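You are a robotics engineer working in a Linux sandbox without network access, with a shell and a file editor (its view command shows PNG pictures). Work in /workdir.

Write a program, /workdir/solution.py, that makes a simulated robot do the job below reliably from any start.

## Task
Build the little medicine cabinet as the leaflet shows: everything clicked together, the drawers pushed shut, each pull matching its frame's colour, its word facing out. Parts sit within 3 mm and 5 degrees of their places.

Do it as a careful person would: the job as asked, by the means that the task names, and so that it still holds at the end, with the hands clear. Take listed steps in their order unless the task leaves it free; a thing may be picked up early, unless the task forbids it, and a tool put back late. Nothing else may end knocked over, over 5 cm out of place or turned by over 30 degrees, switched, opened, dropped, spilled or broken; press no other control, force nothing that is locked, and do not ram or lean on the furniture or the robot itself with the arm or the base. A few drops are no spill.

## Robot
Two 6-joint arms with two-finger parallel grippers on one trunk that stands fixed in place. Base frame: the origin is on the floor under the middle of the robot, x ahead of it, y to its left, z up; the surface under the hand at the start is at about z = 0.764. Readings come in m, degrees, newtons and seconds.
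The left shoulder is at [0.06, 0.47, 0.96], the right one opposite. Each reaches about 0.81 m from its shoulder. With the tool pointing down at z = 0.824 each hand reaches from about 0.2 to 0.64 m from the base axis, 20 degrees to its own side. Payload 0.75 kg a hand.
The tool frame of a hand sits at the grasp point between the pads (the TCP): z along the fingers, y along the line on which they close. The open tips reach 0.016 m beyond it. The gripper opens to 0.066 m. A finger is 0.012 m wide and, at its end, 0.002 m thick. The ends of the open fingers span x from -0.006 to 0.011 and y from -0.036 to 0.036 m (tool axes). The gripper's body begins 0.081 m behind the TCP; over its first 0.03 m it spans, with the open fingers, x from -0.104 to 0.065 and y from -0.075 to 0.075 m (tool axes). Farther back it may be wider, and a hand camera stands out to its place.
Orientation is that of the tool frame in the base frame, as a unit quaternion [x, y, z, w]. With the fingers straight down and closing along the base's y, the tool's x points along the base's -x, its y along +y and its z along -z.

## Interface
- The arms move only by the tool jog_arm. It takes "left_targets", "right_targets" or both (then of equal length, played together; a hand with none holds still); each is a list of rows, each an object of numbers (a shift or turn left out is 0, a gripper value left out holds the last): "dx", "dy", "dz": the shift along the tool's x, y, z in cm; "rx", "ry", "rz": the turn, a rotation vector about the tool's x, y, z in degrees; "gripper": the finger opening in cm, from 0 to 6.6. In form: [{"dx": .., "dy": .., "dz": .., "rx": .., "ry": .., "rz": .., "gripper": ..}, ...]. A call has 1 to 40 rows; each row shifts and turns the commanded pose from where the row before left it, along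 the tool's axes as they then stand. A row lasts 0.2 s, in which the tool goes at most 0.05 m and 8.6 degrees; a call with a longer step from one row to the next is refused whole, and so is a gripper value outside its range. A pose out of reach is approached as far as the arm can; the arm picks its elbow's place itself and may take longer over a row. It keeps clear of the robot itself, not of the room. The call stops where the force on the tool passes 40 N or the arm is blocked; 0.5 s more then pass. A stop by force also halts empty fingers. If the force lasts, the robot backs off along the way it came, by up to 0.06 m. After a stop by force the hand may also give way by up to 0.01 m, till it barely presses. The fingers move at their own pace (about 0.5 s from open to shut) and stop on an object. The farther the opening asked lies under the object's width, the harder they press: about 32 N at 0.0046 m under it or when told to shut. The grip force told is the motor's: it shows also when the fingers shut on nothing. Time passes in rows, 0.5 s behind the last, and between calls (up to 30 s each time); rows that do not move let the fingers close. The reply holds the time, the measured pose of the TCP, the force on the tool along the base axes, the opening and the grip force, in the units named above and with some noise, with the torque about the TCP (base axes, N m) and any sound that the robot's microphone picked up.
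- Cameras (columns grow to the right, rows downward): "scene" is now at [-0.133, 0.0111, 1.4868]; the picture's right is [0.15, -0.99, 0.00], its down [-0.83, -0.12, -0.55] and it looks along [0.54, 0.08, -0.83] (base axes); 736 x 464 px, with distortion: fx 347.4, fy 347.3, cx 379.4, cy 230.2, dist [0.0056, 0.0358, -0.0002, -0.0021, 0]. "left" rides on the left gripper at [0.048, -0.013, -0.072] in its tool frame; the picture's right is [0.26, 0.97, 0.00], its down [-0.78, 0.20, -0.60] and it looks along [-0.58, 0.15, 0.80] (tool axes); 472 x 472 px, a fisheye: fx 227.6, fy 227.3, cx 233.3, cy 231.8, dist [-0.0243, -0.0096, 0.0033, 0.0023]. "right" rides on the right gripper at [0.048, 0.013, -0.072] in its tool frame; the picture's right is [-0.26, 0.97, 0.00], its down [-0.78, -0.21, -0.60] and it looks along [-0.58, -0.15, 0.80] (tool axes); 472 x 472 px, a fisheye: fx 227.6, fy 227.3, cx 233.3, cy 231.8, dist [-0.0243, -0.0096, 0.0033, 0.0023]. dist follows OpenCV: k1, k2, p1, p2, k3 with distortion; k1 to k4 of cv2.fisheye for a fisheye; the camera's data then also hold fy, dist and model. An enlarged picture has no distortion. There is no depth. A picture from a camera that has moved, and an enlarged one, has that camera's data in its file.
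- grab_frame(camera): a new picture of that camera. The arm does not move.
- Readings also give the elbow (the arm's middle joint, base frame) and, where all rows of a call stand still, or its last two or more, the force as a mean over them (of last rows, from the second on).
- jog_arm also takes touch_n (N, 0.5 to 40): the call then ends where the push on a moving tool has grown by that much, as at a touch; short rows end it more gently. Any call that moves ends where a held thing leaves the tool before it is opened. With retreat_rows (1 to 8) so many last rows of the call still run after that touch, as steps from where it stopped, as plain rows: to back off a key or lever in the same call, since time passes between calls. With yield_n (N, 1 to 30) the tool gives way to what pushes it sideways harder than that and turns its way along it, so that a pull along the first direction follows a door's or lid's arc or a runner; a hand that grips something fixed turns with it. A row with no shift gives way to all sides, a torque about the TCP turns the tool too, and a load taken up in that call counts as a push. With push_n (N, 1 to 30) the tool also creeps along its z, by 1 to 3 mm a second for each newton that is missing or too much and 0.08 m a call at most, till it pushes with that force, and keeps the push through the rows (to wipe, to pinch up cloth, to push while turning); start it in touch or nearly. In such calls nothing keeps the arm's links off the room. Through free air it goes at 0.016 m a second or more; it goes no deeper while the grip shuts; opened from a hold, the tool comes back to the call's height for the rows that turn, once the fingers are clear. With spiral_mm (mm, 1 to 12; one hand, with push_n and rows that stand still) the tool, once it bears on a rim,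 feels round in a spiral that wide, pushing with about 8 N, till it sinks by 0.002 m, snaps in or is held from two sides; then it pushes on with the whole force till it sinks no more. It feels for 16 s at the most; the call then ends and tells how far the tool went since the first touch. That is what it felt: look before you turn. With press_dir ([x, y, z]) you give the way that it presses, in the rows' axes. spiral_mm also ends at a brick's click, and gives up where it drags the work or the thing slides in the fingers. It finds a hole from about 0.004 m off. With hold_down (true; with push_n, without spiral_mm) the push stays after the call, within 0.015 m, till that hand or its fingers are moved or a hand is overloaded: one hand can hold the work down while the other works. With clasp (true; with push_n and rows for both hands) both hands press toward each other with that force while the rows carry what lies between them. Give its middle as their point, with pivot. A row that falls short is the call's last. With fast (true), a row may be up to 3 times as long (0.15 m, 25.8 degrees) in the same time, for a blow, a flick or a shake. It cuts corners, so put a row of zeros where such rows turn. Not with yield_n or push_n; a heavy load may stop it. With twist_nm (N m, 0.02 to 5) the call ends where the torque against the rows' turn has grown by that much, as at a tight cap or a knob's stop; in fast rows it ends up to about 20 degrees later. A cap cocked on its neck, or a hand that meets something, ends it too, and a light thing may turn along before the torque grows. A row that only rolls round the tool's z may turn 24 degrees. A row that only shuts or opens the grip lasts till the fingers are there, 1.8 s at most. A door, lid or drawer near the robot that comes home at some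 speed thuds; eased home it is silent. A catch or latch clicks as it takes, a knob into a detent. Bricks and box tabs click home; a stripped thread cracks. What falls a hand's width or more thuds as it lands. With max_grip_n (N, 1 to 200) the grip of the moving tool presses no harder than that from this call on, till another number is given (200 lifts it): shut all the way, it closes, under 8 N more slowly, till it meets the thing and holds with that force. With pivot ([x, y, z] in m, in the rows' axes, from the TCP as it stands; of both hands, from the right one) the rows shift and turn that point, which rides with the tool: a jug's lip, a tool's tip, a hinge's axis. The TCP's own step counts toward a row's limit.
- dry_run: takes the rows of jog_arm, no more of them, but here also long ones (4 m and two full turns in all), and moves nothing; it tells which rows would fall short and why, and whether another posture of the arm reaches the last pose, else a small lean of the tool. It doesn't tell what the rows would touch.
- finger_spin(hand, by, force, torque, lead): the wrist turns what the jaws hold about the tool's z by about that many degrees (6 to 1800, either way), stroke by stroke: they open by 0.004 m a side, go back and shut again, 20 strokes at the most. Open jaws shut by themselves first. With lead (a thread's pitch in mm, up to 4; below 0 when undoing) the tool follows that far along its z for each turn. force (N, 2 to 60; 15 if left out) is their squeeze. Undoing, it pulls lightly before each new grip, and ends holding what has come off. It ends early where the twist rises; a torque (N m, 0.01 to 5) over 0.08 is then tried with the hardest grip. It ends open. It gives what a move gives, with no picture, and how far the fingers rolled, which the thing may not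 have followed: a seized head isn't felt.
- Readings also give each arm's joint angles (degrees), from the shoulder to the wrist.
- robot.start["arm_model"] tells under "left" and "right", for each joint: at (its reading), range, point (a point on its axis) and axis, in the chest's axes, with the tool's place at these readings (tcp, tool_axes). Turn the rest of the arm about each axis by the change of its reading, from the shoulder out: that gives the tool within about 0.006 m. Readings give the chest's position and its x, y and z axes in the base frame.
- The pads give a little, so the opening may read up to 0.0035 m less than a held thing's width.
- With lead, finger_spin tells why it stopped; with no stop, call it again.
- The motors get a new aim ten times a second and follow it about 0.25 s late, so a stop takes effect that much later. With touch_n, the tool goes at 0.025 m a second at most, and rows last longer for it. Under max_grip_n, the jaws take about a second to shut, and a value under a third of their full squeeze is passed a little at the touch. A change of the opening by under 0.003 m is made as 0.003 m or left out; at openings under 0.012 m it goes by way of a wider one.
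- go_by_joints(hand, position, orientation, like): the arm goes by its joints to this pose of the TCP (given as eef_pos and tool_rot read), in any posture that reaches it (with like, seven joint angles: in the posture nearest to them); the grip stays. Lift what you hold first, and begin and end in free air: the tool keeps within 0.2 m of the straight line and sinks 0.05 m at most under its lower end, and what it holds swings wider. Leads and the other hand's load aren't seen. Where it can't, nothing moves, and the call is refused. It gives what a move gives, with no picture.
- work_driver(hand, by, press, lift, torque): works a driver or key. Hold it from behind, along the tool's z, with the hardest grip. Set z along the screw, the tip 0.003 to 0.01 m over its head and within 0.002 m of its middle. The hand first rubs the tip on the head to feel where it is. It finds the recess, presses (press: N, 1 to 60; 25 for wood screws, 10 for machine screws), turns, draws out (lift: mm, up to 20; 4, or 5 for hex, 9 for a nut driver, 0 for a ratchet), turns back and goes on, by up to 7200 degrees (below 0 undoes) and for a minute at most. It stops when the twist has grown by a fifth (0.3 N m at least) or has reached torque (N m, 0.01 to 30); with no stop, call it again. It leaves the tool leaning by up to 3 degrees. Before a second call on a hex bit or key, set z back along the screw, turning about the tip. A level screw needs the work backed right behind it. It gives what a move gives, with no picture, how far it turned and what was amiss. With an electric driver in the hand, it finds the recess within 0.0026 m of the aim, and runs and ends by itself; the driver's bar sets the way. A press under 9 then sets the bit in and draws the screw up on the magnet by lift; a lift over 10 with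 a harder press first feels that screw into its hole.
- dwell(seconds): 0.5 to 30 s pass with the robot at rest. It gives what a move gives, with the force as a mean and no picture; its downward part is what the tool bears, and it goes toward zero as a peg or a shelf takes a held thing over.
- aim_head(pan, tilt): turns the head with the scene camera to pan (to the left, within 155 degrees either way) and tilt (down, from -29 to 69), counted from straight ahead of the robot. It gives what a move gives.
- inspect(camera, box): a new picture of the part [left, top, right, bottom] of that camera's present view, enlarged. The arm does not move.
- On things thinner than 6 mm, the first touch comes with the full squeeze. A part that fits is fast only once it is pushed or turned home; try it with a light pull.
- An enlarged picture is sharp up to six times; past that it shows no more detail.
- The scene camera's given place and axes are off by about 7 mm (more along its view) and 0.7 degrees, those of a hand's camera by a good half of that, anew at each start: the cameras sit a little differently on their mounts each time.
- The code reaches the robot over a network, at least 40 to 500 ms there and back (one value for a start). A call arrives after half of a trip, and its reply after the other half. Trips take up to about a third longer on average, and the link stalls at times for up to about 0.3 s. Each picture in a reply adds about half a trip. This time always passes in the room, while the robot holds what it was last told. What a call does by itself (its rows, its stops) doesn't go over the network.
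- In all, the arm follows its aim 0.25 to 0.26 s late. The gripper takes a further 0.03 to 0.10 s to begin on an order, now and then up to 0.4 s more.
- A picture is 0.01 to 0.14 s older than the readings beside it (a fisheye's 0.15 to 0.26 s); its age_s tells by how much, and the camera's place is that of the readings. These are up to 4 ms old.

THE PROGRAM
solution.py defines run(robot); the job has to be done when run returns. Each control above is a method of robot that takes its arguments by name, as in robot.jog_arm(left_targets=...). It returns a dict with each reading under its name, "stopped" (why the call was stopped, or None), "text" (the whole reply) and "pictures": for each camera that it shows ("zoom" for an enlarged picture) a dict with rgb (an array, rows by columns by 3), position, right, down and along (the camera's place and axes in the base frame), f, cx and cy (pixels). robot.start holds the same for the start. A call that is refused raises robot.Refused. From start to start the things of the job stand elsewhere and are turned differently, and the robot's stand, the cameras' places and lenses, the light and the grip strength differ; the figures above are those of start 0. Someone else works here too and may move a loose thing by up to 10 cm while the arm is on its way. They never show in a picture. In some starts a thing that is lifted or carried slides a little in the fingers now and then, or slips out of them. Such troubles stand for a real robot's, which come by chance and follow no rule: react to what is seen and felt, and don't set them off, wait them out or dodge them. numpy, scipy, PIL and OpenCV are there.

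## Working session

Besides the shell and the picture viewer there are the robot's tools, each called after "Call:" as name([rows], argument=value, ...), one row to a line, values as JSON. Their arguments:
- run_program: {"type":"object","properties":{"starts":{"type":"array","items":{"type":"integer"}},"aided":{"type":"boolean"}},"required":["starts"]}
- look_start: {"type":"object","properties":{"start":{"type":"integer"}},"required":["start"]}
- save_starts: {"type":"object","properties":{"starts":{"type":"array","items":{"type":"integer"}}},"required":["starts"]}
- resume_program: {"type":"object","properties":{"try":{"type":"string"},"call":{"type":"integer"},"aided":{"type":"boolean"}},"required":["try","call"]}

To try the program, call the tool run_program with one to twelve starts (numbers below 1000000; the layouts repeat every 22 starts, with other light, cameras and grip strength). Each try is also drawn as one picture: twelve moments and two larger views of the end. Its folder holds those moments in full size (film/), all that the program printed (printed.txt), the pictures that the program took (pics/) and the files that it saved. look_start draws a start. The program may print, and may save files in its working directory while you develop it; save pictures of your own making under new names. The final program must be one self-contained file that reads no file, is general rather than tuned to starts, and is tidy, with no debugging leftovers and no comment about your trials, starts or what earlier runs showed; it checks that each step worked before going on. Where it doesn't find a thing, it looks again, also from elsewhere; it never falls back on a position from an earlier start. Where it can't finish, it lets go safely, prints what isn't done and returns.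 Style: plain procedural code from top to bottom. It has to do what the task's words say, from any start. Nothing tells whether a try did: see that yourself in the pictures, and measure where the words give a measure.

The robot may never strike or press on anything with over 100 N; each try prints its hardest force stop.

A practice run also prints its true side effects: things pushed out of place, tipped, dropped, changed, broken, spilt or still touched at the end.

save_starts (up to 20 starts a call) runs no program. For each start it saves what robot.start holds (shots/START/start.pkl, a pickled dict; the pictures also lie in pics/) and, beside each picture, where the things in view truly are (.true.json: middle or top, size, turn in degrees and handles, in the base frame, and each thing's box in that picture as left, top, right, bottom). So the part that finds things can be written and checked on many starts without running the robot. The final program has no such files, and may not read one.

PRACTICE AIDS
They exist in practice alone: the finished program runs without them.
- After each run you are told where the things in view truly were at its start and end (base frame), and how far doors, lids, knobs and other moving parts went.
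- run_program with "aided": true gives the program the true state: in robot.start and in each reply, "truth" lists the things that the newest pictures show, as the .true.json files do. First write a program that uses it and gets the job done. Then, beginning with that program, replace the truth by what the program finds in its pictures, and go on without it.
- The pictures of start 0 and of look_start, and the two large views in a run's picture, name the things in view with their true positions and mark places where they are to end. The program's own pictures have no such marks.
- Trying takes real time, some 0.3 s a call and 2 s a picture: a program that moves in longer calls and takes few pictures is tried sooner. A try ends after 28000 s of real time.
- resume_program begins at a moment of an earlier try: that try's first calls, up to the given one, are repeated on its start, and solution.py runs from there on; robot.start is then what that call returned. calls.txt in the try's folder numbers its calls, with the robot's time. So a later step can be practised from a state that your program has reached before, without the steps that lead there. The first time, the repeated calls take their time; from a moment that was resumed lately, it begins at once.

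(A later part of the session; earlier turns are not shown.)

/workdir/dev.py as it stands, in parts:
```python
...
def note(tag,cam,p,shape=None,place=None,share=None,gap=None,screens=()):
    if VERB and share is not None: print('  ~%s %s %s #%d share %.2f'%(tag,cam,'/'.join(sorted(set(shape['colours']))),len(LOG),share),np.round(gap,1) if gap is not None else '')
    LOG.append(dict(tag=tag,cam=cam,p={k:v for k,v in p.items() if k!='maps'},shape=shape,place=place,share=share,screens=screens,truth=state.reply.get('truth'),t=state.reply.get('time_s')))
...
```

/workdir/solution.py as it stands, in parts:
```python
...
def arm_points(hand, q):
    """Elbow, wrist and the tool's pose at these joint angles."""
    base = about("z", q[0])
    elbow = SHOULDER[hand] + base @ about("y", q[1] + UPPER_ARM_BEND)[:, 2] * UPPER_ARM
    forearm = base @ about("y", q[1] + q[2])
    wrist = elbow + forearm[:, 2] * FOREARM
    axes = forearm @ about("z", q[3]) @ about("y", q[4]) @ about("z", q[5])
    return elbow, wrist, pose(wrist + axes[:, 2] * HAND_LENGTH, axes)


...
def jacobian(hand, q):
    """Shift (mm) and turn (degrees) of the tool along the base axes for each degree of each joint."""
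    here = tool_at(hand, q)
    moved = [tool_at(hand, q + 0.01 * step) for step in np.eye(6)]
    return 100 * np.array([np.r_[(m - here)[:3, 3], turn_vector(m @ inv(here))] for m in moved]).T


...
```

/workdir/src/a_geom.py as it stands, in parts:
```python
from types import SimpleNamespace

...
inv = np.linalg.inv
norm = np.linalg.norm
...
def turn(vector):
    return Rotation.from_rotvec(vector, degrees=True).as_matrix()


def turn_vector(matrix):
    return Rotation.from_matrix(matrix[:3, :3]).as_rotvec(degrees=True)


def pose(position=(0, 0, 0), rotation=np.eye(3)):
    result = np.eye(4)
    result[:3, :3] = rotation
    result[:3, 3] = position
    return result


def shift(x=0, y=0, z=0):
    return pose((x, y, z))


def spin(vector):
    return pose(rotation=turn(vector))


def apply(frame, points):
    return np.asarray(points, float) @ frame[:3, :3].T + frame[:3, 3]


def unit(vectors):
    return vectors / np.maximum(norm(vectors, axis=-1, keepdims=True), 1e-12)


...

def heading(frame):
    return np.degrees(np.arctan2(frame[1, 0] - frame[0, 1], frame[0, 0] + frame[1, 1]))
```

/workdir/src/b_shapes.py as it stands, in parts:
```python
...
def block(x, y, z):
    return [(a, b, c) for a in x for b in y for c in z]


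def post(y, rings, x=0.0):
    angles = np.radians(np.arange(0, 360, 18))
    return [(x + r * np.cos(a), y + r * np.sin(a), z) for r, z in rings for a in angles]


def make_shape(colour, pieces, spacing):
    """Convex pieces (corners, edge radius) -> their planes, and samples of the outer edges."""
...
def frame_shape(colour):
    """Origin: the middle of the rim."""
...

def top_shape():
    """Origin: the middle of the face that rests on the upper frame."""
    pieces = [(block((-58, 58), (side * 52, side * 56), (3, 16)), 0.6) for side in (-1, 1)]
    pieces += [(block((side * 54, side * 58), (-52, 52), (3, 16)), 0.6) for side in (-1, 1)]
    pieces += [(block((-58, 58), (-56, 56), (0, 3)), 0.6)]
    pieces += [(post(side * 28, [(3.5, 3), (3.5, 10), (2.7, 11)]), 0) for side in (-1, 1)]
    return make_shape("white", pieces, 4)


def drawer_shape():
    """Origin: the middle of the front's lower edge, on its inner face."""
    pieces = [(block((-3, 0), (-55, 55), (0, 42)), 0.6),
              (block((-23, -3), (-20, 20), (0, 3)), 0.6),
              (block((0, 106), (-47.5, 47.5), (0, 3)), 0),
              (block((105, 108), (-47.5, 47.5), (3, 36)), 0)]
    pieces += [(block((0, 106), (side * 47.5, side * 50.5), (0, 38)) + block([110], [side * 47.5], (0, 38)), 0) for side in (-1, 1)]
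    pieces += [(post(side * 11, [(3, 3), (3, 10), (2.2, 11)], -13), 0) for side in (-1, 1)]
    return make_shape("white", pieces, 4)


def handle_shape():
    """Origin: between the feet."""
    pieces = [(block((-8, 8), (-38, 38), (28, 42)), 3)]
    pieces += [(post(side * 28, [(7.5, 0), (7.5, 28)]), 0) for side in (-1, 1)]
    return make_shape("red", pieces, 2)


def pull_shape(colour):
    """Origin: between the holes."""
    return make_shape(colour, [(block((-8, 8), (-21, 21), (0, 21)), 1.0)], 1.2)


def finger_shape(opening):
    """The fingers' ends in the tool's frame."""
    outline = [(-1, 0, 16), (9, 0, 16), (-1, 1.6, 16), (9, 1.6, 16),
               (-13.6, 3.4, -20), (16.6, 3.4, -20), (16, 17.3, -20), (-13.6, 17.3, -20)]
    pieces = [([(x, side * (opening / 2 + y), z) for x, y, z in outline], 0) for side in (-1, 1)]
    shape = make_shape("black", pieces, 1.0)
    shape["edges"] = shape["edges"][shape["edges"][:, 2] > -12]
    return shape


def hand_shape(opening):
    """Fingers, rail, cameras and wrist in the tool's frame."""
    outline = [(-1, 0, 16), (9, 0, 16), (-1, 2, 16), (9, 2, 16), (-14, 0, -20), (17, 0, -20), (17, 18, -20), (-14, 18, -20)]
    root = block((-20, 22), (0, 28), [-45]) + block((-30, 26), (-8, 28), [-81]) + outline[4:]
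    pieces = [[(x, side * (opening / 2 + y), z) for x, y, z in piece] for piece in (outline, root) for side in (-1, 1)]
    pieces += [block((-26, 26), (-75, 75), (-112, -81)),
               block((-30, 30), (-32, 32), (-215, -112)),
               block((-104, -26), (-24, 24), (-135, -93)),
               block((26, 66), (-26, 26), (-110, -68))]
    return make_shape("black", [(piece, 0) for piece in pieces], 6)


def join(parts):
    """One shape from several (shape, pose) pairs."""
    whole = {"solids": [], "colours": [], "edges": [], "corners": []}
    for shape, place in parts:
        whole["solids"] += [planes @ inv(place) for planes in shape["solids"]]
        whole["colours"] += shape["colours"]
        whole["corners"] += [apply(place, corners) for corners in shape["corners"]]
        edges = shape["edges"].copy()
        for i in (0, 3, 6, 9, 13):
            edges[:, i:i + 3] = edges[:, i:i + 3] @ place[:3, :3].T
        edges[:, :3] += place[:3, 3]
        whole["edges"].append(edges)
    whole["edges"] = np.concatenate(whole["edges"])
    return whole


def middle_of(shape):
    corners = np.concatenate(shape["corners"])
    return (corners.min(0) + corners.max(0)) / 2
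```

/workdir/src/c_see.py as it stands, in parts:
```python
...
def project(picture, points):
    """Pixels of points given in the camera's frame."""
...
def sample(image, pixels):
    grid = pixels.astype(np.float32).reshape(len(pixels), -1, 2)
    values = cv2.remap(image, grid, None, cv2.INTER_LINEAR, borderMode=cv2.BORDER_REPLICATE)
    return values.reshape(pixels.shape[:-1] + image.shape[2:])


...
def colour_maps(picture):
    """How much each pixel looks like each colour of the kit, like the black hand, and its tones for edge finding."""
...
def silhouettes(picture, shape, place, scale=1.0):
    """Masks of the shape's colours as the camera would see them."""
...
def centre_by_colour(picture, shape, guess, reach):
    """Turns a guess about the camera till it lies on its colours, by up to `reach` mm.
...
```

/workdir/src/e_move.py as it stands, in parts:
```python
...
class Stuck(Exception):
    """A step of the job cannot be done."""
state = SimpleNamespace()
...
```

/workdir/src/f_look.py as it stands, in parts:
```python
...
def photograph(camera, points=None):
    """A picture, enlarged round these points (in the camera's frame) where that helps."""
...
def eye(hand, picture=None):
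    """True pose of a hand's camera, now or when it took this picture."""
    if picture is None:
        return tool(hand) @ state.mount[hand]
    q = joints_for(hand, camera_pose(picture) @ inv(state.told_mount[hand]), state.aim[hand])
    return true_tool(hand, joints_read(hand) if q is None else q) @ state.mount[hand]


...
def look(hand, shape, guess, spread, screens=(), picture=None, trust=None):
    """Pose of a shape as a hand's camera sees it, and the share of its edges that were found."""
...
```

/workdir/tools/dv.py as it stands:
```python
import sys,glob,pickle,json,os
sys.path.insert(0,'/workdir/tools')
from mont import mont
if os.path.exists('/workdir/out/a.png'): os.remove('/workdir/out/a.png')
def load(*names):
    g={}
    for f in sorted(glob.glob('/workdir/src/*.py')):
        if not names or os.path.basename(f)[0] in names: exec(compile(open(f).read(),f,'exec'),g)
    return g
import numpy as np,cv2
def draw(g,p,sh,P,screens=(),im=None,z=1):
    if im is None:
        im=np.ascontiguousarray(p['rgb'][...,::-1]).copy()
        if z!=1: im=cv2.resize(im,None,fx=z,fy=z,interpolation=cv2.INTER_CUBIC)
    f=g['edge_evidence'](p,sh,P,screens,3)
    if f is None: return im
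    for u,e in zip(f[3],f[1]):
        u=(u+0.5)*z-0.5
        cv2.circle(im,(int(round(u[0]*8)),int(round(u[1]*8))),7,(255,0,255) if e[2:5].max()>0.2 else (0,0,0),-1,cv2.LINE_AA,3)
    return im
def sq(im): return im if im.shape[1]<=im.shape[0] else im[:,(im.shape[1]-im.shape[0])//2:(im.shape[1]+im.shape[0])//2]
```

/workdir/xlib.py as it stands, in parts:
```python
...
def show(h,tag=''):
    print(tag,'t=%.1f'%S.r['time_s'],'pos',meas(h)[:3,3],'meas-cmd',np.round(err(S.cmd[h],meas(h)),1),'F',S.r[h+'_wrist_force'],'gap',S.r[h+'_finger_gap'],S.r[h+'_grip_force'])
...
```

View /workdir/out/a.png

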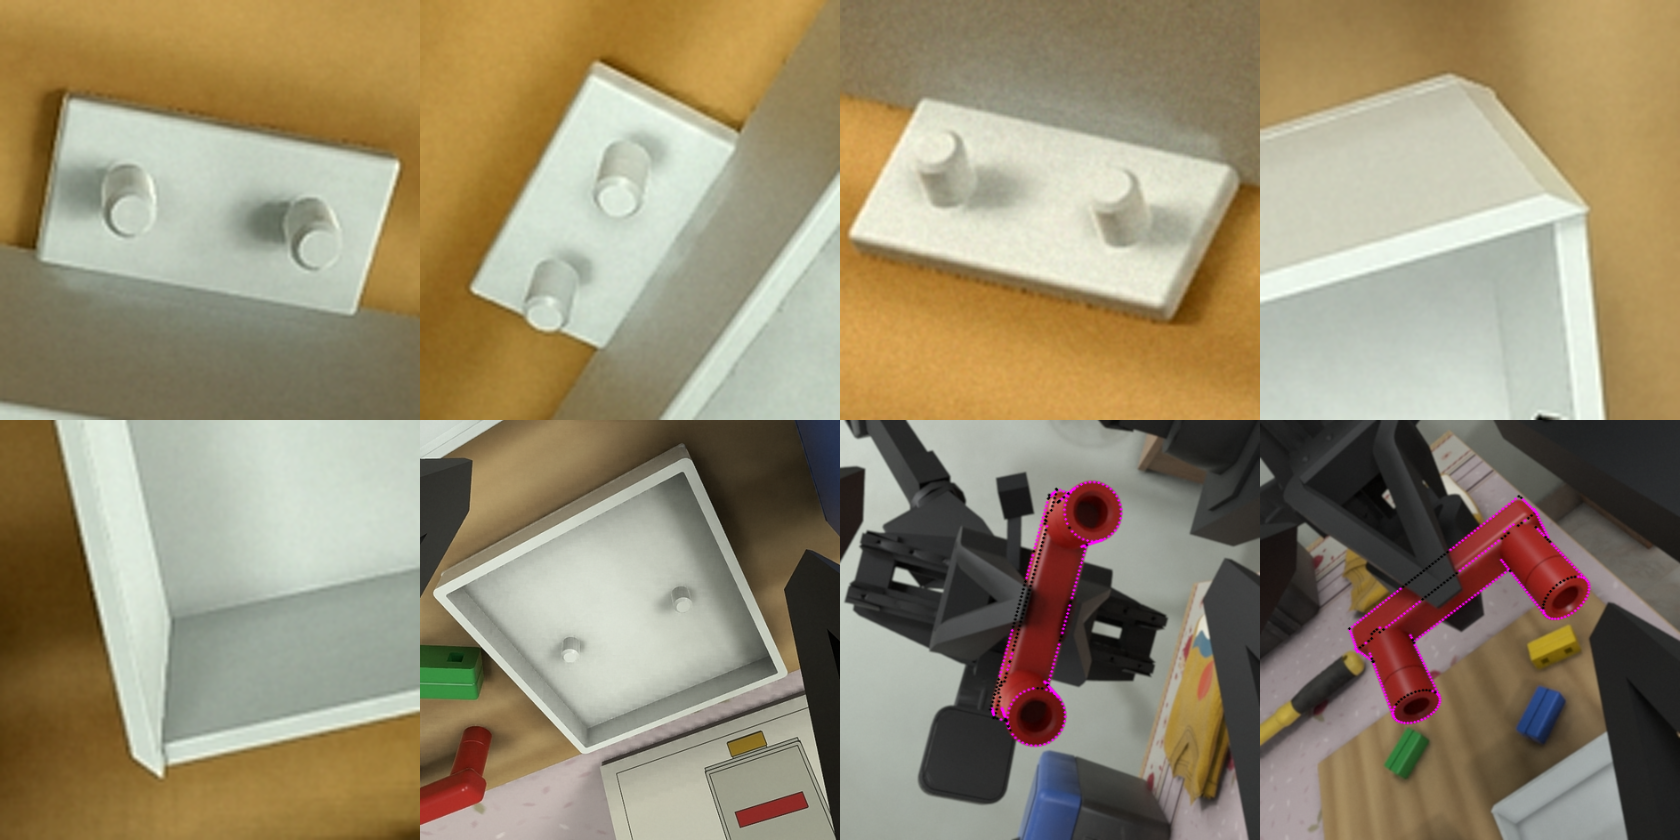

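```bash
cd /workdir && cp -r src src_old
python3 - <<'E'
s=open('/workdir/src/b_shapes.py').read()
a=s.index('def top_shape');b=s.index('def finger_shape')
s=s[:a]+'''def top_shape():
    """Origin: the middle of the face that rests on the upper frame."""
    pieces = [(block((-58, 58), (side * 51.7, side * 56), (2.5, 16)), 0.6) for side in (-1, 1)]
    pieces += [(block((side * 53.7, side * 58), (-51.7, 51.7), (2.5, 16)), 0.6) for side in (-1, 1)]
    pieces += [(block((-58, 58), (-56, 56), (0.2, 2.5)), 0.6)]
    pieces += [(post(side * 28, [(3.7, 2.5), (3.7, 11.2), (3, 12.2)]), 0) for side in (-1, 1)]
    return make_shape("white", pieces, 4)


def drawer_shape():
    """Origin: the middle of the front's lower edge, on its inner face."""
    pieces = [(block((-3.3, 0), (-55, 55), (0, 42)), 0.6),
              (block((-23, -3.3), (-20, 20), (0.6, 3.5)), 0.6),
              (block((0, 107.3), (-48.2, 48.2), (0, 3)), 0),
              (block((107.3, 110.2), (-48.2, 48.2), (3, 33.3)), 0)]
    pieces += [(block((0, 106.5), (side * 48.2, side * 51), (0, 36.7)) + block([110.2], [side * 48.2], (0, 36.7)), 0)
               for side in (-1, 1)]
    pieces += [(post(side * 11, [(3, 3.5), (3, 7), (2.2, 12.1)], -14), 0) for side in (-1, 1)]
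    return make_shape("white", pieces, 4)


def handle_shape():
    """Origin: between the feet."""
    pieces = [(block((-7.5, 7.5), (-38, 38), (29.3, 42)), 2.5)]
    pieces += [(post(side * 28, [(7.75, 0), (7.75, 31)]), 0) for side in (-1, 1)]
    return make_shape("red", pieces, 2)


def pull_shape(colour):
    """Origin: between the holes. The word is on the front."""
    return make_shape(colour, [(block((-8, 8), (-21, 21), (0, 21.2)), 1.0)], 1.2)


'''+s[b:]
a=s.index('def hand_shape');b=s.index('def join')
s=s[:a]+'''@cache
def hand_shape(opening):
    """Fingers, rail, wrist and cameras in the tool's frame."""
    tip = block((-1, 9), (0, 2), [16]) + block((-14, 17), (0, 18), [-20])
    root = tip[4:] + block((-25, 25), (0, 31), [-55]) + block((-22, 22), (-10, 20), [-81])
    pieces = [[(x, side * (opening / 2 + y), z) for x, y, z in piece] for piece in (tip, root) for side in (-1, 1)]
    pieces += [block((-24, 24), (-75, 75), (-112, -81)),
               block((-30, 30), (-32, 32), (-215, -112)),
               block((-104, -24), (-24, 24), (-135, -93)),
               block((24, 65), (-24, 24), (-98, -70))]
    return make_shape("black", [(piece, 0) for piece in pieces], 7)


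'''+s[b:]
s=s.replace('''    return (corners.min(0) + corners.max(0)) / 2
''','''    return (corners.min(0) + corners.max(0)) / 2


def around(shape, place, margin):
    """Corners of a box round the shape."""
    corners = np.concatenate(shape["corners"])
    return apply(place, block(*zip(corners.min(0) - margin, corners.max(0) + margin)))
''')
open('/workdir/src/b_shapes.py','w').write(s)
s=open('/workdir/src/a_geom.py').read()
s=s.replace("from types import SimpleNamespace","from functools import cache\nfrom types import SimpleNamespace")
s=s.replace('''def heading(frame):''','''def moved(frame, gap):
    return frame @ pose(gap[:3], turn(gap[3:]))


def carried(frame):
    """Turns a small gap along the axes of `frame` into one along the axes that `frame` is given in."""
    rotation, lever = frame[:3, :3], np.cross(np.eye(3), frame[:3, 3])
    return np.block([[rotation, np.radians(lever @ rotation)], [0 * rotation, rotation]])


def heading(frame):''')
open('/workdir/src/a_geom.py','w').write(s)
E
cat > src/d_arm.py <<'E'

# ---------------------------------------------------------------- the arms' geometry

UPPER_ARM, UPPER_ARM_BEND, FOREARM, HAND_LENGTH = 305.85, 11.23, 300.0, 199.7
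LOW = np.array([-150, -90, 18, -165, 8, -168])
HIGH = np.array([150, 68, 168, 165, 122, 168])
SHOULDER = {"left": np.array([60.0, 470, 960]), "right": np.array([60.0, -470, 960])}


def about(axis, degrees):
    c, s = np.cos(np.radians(degrees)), np.sin(np.radians(degrees))
    i, j = (2, 0) if axis == "y" else (0, 1)
    matrix = np.zeros(np.shape(degrees) + (3, 3)) + np.eye(3)
    matrix[..., i, i], matrix[..., i, j], matrix[..., j, i], matrix[..., j, j] = c, -s, s, c
    return matrix


def arm_points(hand, q):
    """Elbow, wrist and the tool's pose at these joint angles."""
    base = about("z", q[0])
    elbow = SHOULDER[hand] + base @ about("y", q[1] + UPPER_ARM_BEND)[:, 2] * UPPER_ARM
    forearm = base @ about("y", q[1] + q[2])
    wrist = elbow + forearm[:, 2] * FOREARM
    axes = forearm @ about("z", q[3]) @ about("y", q[4]) @ about("z", q[5])
    return elbow, wrist, pose(wrist + axes[:, 2] * HAND_LENGTH, axes)


def tool_at(hand, q):
    return arm_points(hand, q)[2]


def joints_for(hand, tools):
    """Joint angles for one or many tool poses. Towards a pose that is too far, the arm is stretched out."""
    x, y, z = np.moveaxis(tools[..., :3, 3] - tools[..., :3, 2] * HAND_LENGTH - SHOULDER[hand], -1, 0)
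    bend = np.arccos(np.clip((x * x + y * y + z * z - UPPER_ARM ** 2 - FOREARM ** 2) / (2 * UPPER_ARM * FOREARM), -1, 1))
    lift = np.arctan2(np.hypot(x, y), z) - np.arctan2(FOREARM * np.sin(bend), UPPER_ARM + FOREARM * np.cos(bend))
    waist, lift, bend = np.degrees([np.arctan2(y, x), lift, bend])
    m = np.swapaxes(about("z", waist) @ about("y", lift + bend), -1, -2) @ tools[..., :3, :3]
    wrist = np.degrees([np.arctan2(m[..., 1, 2], m[..., 0, 2]), np.arccos(np.clip(m[..., 2, 2], -1, 1)),
                        np.arctan2(m[..., 2, 1], -m[..., 2, 0])])
    return np.stack([waist, lift - UPPER_ARM_BEND, bend + UPPER_ARM_BEND, *wrist], -1)


def within_limits(q, margin=0):
    return ((q >= LOW + margin) & (q <= HIGH - margin)).all(-1)


def jacobian(hand, q):
    """Shift (mm) and turn (degrees) of the tool along the base axes for each degree of each joint."""
    here = tool_at(hand, q)
    nudged = [tool_at(hand, q + 0.01 * step) for step in np.eye(6)]
    return 100 * np.array([np.r_[(m - here)[:3, 3], turn_vector(m @ inv(here))] for m in nudged]).T

E
cat > src/g_find.py <<'E'

# ---------------------------------------------------------------- finding the parts with the head's camera

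BOARD = 773.0
WORK_AREA = block((200, 640), (-330, 660), (BOARD, BOARD + 50))
UPRIGHT, ON_FRONT, ON_BACK = np.eye(4), spin((0, -90, 0)), spin((0, 90, 0))
RESTS = {"frame": [shift(z=55.3)], "top": [shift(z=5)], "drawer": [UPRIGHT],
         "handle": [UPRIGHT, shift(z=7.75) @ ON_FRONT],
         "pull": [shift(z=8) @ ON_FRONT, UPRIGHT, pose((0, 0, 21), turn((90, 0, 0)))]}
COLOURS = ("blue", "green", "yellow")


def make_parts():
    kit = [(colour + " frame", frame_shape(colour)) for colour in COLOURS]
    kit += [("top", top_shape()), ("handle", handle_shape())]
    kit += [(count + " drawer", drawer_shape()) for count in ("first", "second", "third")]
    kit += [(colour + " pull", pull_shape(colour)) for colour in COLOURS]
    return {name: SimpleNamespace(name=name, kind=name.split()[-1], shape=shape, place=None) for name, shape in kit}


def on_plane(picture, pixels, height):
    """Points at this height that an enlarged picture of the head's camera shows at these pixels."""
    rays = np.c_[(np.atleast_2d(pixels) - (picture["cx"], picture["cy"])) / picture["f"], np.ones(len(np.atleast_2d(pixels)))]
    rays = rays @ state.head[:3, :3].T
    return state.head[:3, 3] + rays * (height - state.head[2, 3]) / rays[:, 2:]


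def find_board(picture):
    """Corners of the wooden board."""
    wood = cv2.morphologyEx(np.uint8(colour_maps(picture)["wood"] > 0.5), cv2.MORPH_OPEN, np.ones((5, 5), np.uint8))
    count, labels, stats, _ = cv2.connectedComponentsWithStats(cv2.morphologyEx(wood, cv2.MORPH_CLOSE, np.ones((9, 9), np.uint8)))
    if count < 2:
        raise Stuck("the kit's board is not in view")
    pixels = np.argwhere(labels == 1 + stats[1:, cv2.CC_STAT_AREA].argmax())[:, ::-1]
    corners = cv2.boxPoints(cv2.minAreaRect(np.float32(on_plane(picture, pixels, BOARD)[:, :2])))
    return np.c_[corners, np.full(4, BOARD)]


def inside_board(points):
    """How far points lie within the board's outline."""
    edges = unit(np.roll(state.board, -1, 0) - state.board)
    inward = np.cross(Z, edges)
    inward *= np.sign(inward[0] @ (state.board.mean(0) - state.board[0]))
    return (points @ inward.T - (state.board * inward).sum(1)).min(-1)


def resting_trust(place, across, upright):
    """How far a thing that rests on the board may be from a guess, along and about each of its own axes."""
    vertical = np.abs(place[2, :3]) > 0.7
    return np.r_[np.where(vertical, upright[0], across[0]), np.where(vertical, across[1], upright[1])]


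def guesses_at(picture, part, pixel):
    """The poses in which the part's outline best covers a patch of its colour."""
    to_camera, middle = inv(state.head), middle_of(part.shape)
    size = norm(np.ptp(around(part.shape, UPRIGHT, 0), axis=0))
    guesses = []
    for rest in RESTS[part.kind]:
        row = []
        for yaw in range(0, 180 if part.kind in ("top", "pull") else 360, 10):
            place = shift(z=BOARD) @ spin(yaw * Z) @ rest
            height = apply(place, middle)[2]
            place[:3, 3] += on_plane(picture, pixel, height)[0] - apply(place, middle)
            seen, score = centre_by_colour(picture, part.shape, to_camera @ place, 0.3 * size)
            place[:3, 3] += on_plane(picture, project(picture, apply(seen, middle)), height)[0] - apply(place, middle)
            row.append((score, place))
        scores = np.array([score for score, _ in row])
        guesses += [guess for k, guess in enumerate(row) if guess[0] >= scores.take(range(k - 3, k + 4), mode="wrap").max()]
    return [place for _, place in sorted(guesses, key=lambda guess: -guess[0])[:5]]


def search(parts):
    """Looks for parts all over the board. Those that are not found get no place."""
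    for part in parts:
        part.place = None
    wide = photograph("scene", apply(inv(state.head), WORK_AREA))
    state.board = find_board(wide)
    height, width = wide["rgb"].shape[:2]
    near = inside_board(on_plane(wide, np.argwhere(np.ones((height, width)))[:, ::-1], BOARD + 12)).reshape(height, width)
    per_mm = wide["f"] / norm(state.board.mean(0) - state.head[:3, 3])
    for kinds, radius, margin in ((("frame",), 35, 20), (("drawer", "top"), 35, 0), (("handle",), 8, 60), (("pull",), 6, 60)):
        for colour in sorted({part.shape["colours"][0] for part in parts if part.kind in kinds}):
            wanted = [part for part in parts if part.kind in kinds and part.shape["colours"][0] == colour]
            unexplained = colour_maps(wide)[colour] * (near > -margin)
            for _ in range(len(wanted) + 4):
                for shape, place in known_things():
                    for mask in silhouettes(wide, shape, inv(state.head) @ place).values():
                        unexplained = unexplained * (1 - cv2.dilate(mask, np.ones((5, 5), np.uint8)))
                _, strength, _, pixel = cv2.minMaxLoc(cv2.GaussianBlur(unexplained, (0, 0), radius * per_mm))
                missing = {part.kind: part for part in wanted[::-1] if part.place is None}
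                if not missing or strength < 0.2:
                    break
                if not identify(wide, pixel, missing.values()):
                    cv2.circle(unexplained, pixel, int(1.5 * radius * per_mm + 5), 0, -1)


def known_things(but=None):
    return [(part.shape, part.place) for part in state.parts.values() if part.place is not None and part is not but]


def identify(wide, pixel, parts):
    """Takes a close look at a patch of colour and gives the part that fits it its place."""
    guesses = [(part, guess) for part in parts for guess in guesses_at(wide, part, pixel)]
    part, guess = guesses[0]
    picture = photograph("scene", around(part.shape, inv(state.head) @ guess, 22))
    fits = []
    for part, guess in guesses:
        trust = resting_trust(guess, (20, 20), state.head_doubt)
        spread = resting_trust(guess, (5, 6), (3, 0.7))
        fits.append((*look("scene", part.shape, guess, spread, known_things(), picture, trust)[:2], part))
    place, share, part = max(fits, key=lambda fit: fit[1])
    if share > 0.6:
        part.place = right_way_round(picture, state.head, part, place)
    return share > 0.6


def right_way_round(picture, camera, part, place):
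    """Of the poses in which a pull has the same outline, the one that its seam, holes and word show."""
    if part.kind != "pull":
        return place
    middle = pose(middle_of(part.shape))
    spots = np.array(block(np.arange(-6, 6.1, 0.4), np.arange(-18, 18.1, 0.6), (-10.6, 10.6))
                     + block((-8, 8), np.arange(-18, 18.1, 0.6), np.arange(-8.4, 8.5, 0.4)))
    faces = np.where(np.abs(spots) == (8, 0.1, 10.6), np.sign(spots), 0)
    view = inv(camera) @ place @ middle
    pixels = project(picture, apply(view, spots))
    facing = (faces * unit(inv(view)[:3, 3] - spots)).sum(1)
    shade = -np.log(sample(picture["rgb"].astype(np.float32), pixels).sum(1) + 30)
    weight = np.where(facing > 0.2, facing, 0)
    for face in np.unique(faces, axis=0):
        on_face = (faces == face).all(1)
        shade[on_face] -= np.median(shade[on_face])
    options = []
    for flip in (UPRIGHT, spin(180 * X), spin(180 * Y), spin(180 * Z)):
        x, y, z = (apply(flip, spots) + middle[:3, 3]).T
        holes = (z < 0.1) & (np.abs(x) < 3) & (np.abs(np.abs(y) - 11) < 3)
        seam = np.exp(-((z - 9.5) / 0.6) ** 2)
        word = (x < -7.9) & (np.abs(z - 13.5) < 2.3) & (np.abs(y) < 16)
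        misfit = np.clip(shade, -0.15, 0.6) - 0.5 * holes - 0.25 * seam - 0.35 * word
        options.append((weight @ misfit ** 2, place @ middle @ flip @ inv(middle)))
    note("faces", sorted(round(cost / weight.sum() * 1000, 1) for cost, _ in options))
    return min(options, key=lambda option: option[0])[1]


def level_head():
    """Corrects the height and tilt of the head's camera so that the large parts stand level on the board."""
    large = [part for part in state.parts.values() if part.kind in ("frame", "top", "drawer") and part.place is not None]
    centre = state.board.mean(0)

    def correction(values):
        return pose(centre + values[0] * Z, turn((*values[1:], 0))) @ pose(-centre)

    def misfit(values):
        feet = [correction(values) @ part.place @ inv(RESTS[part.kind][0]) for part in large]
        return np.r_[np.ravel([(foot[2, 3] - BOARD, *(200 * foot[2, :2])) for foot in feet]), values / (10, 1, 1)]

    fix = correction(least_squares(misfit, np.zeros(3), loss="soft_l1").x)
    state.head, state.head_doubt = fix @ state.head, (0.7, 0.4)
    state.board = apply(fix, state.board) * (1, 1, 0) + BOARD * Z
    for part in large:
        part.place = fix @ part.place

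E
python3 - <<'E'
import sys;sys.path.insert(0,'/workdir/tools')
from dv import *
# wood / cloth colour statistics over the saved starts
for s in list(range(0,20,2))+list(range(23,42,3)):
    d=f'/workdir/shots/{s}/pics/000_scene';im=cv2.imread(d+'.png')[...,::-1].astype(np.float32);T=json.load(open(d+'.true.json'))['things']
    g=load('a','c') if s==0 else g
    p=pickle.load(open(f'/workdir/shots/{s}/start.pkl','rb'))['pictures']['scene'];C=np.linalg.inv(g['camera_pose'](p))
    b=np.array([t for t in T if 'blue drawer frame' in t['name']][0]['centre'])*1000;b[2]=773
    out=[]
    for pts in([(x,y,0) for x in range(-170,-90,10) for y in range(-50,51,10)],[(x,y,-9) for x in range(-120,60,10) for y in range(-470,-410,10)]):
        v=np.log(g['sample'](im,g['project'](p,g['apply'](C,b+np.array(pts))))+5);a=v[:,0]-v[:,1];bb=v[:,2]-v[:,1];out+=[np.median(a),np.median(bb)]
    print(s,np.round(out,2),end=' | ')
E
```

```text
0 [ 0.19 -0.38  0.1  -0.05] | 2 [ 0.17 -0.37  0.08 -0.04] | 4 [ 0.17 -0.35  0.08 -0.02] | 6 [ 0.22 -0.33  0.13  0.01] | 8 [ 0.19 -0.37  0.1  -0.03] | 10 [ 0.18 -0.37  0.08 -0.03] | 12 [ 0.15 -0.32  0.06  0.  ] | 14 [ 0.15 -0.31  0.05  0.02] | 16 [ 0.16 -0.33  0.07  0.  ] | 18 [ 0.16 -0.35  0.07 -0.03] | 23 [ 0.15 -0.35  0.05 -0.01] | 26 [ 0.18 -0.42  0.08 -0.06] | 29 [ 0.17 -0.28  0.09  0.03] | 32 [ 0.13 -0.29  0.03  0.02] | 35 [ 0.1  -0.31  0.01  0.02] | 38 [ 0.21 -0.41  0.12 -0.07] | 41 [ 0.16 -0.35  0.07 -0.01] | 
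```

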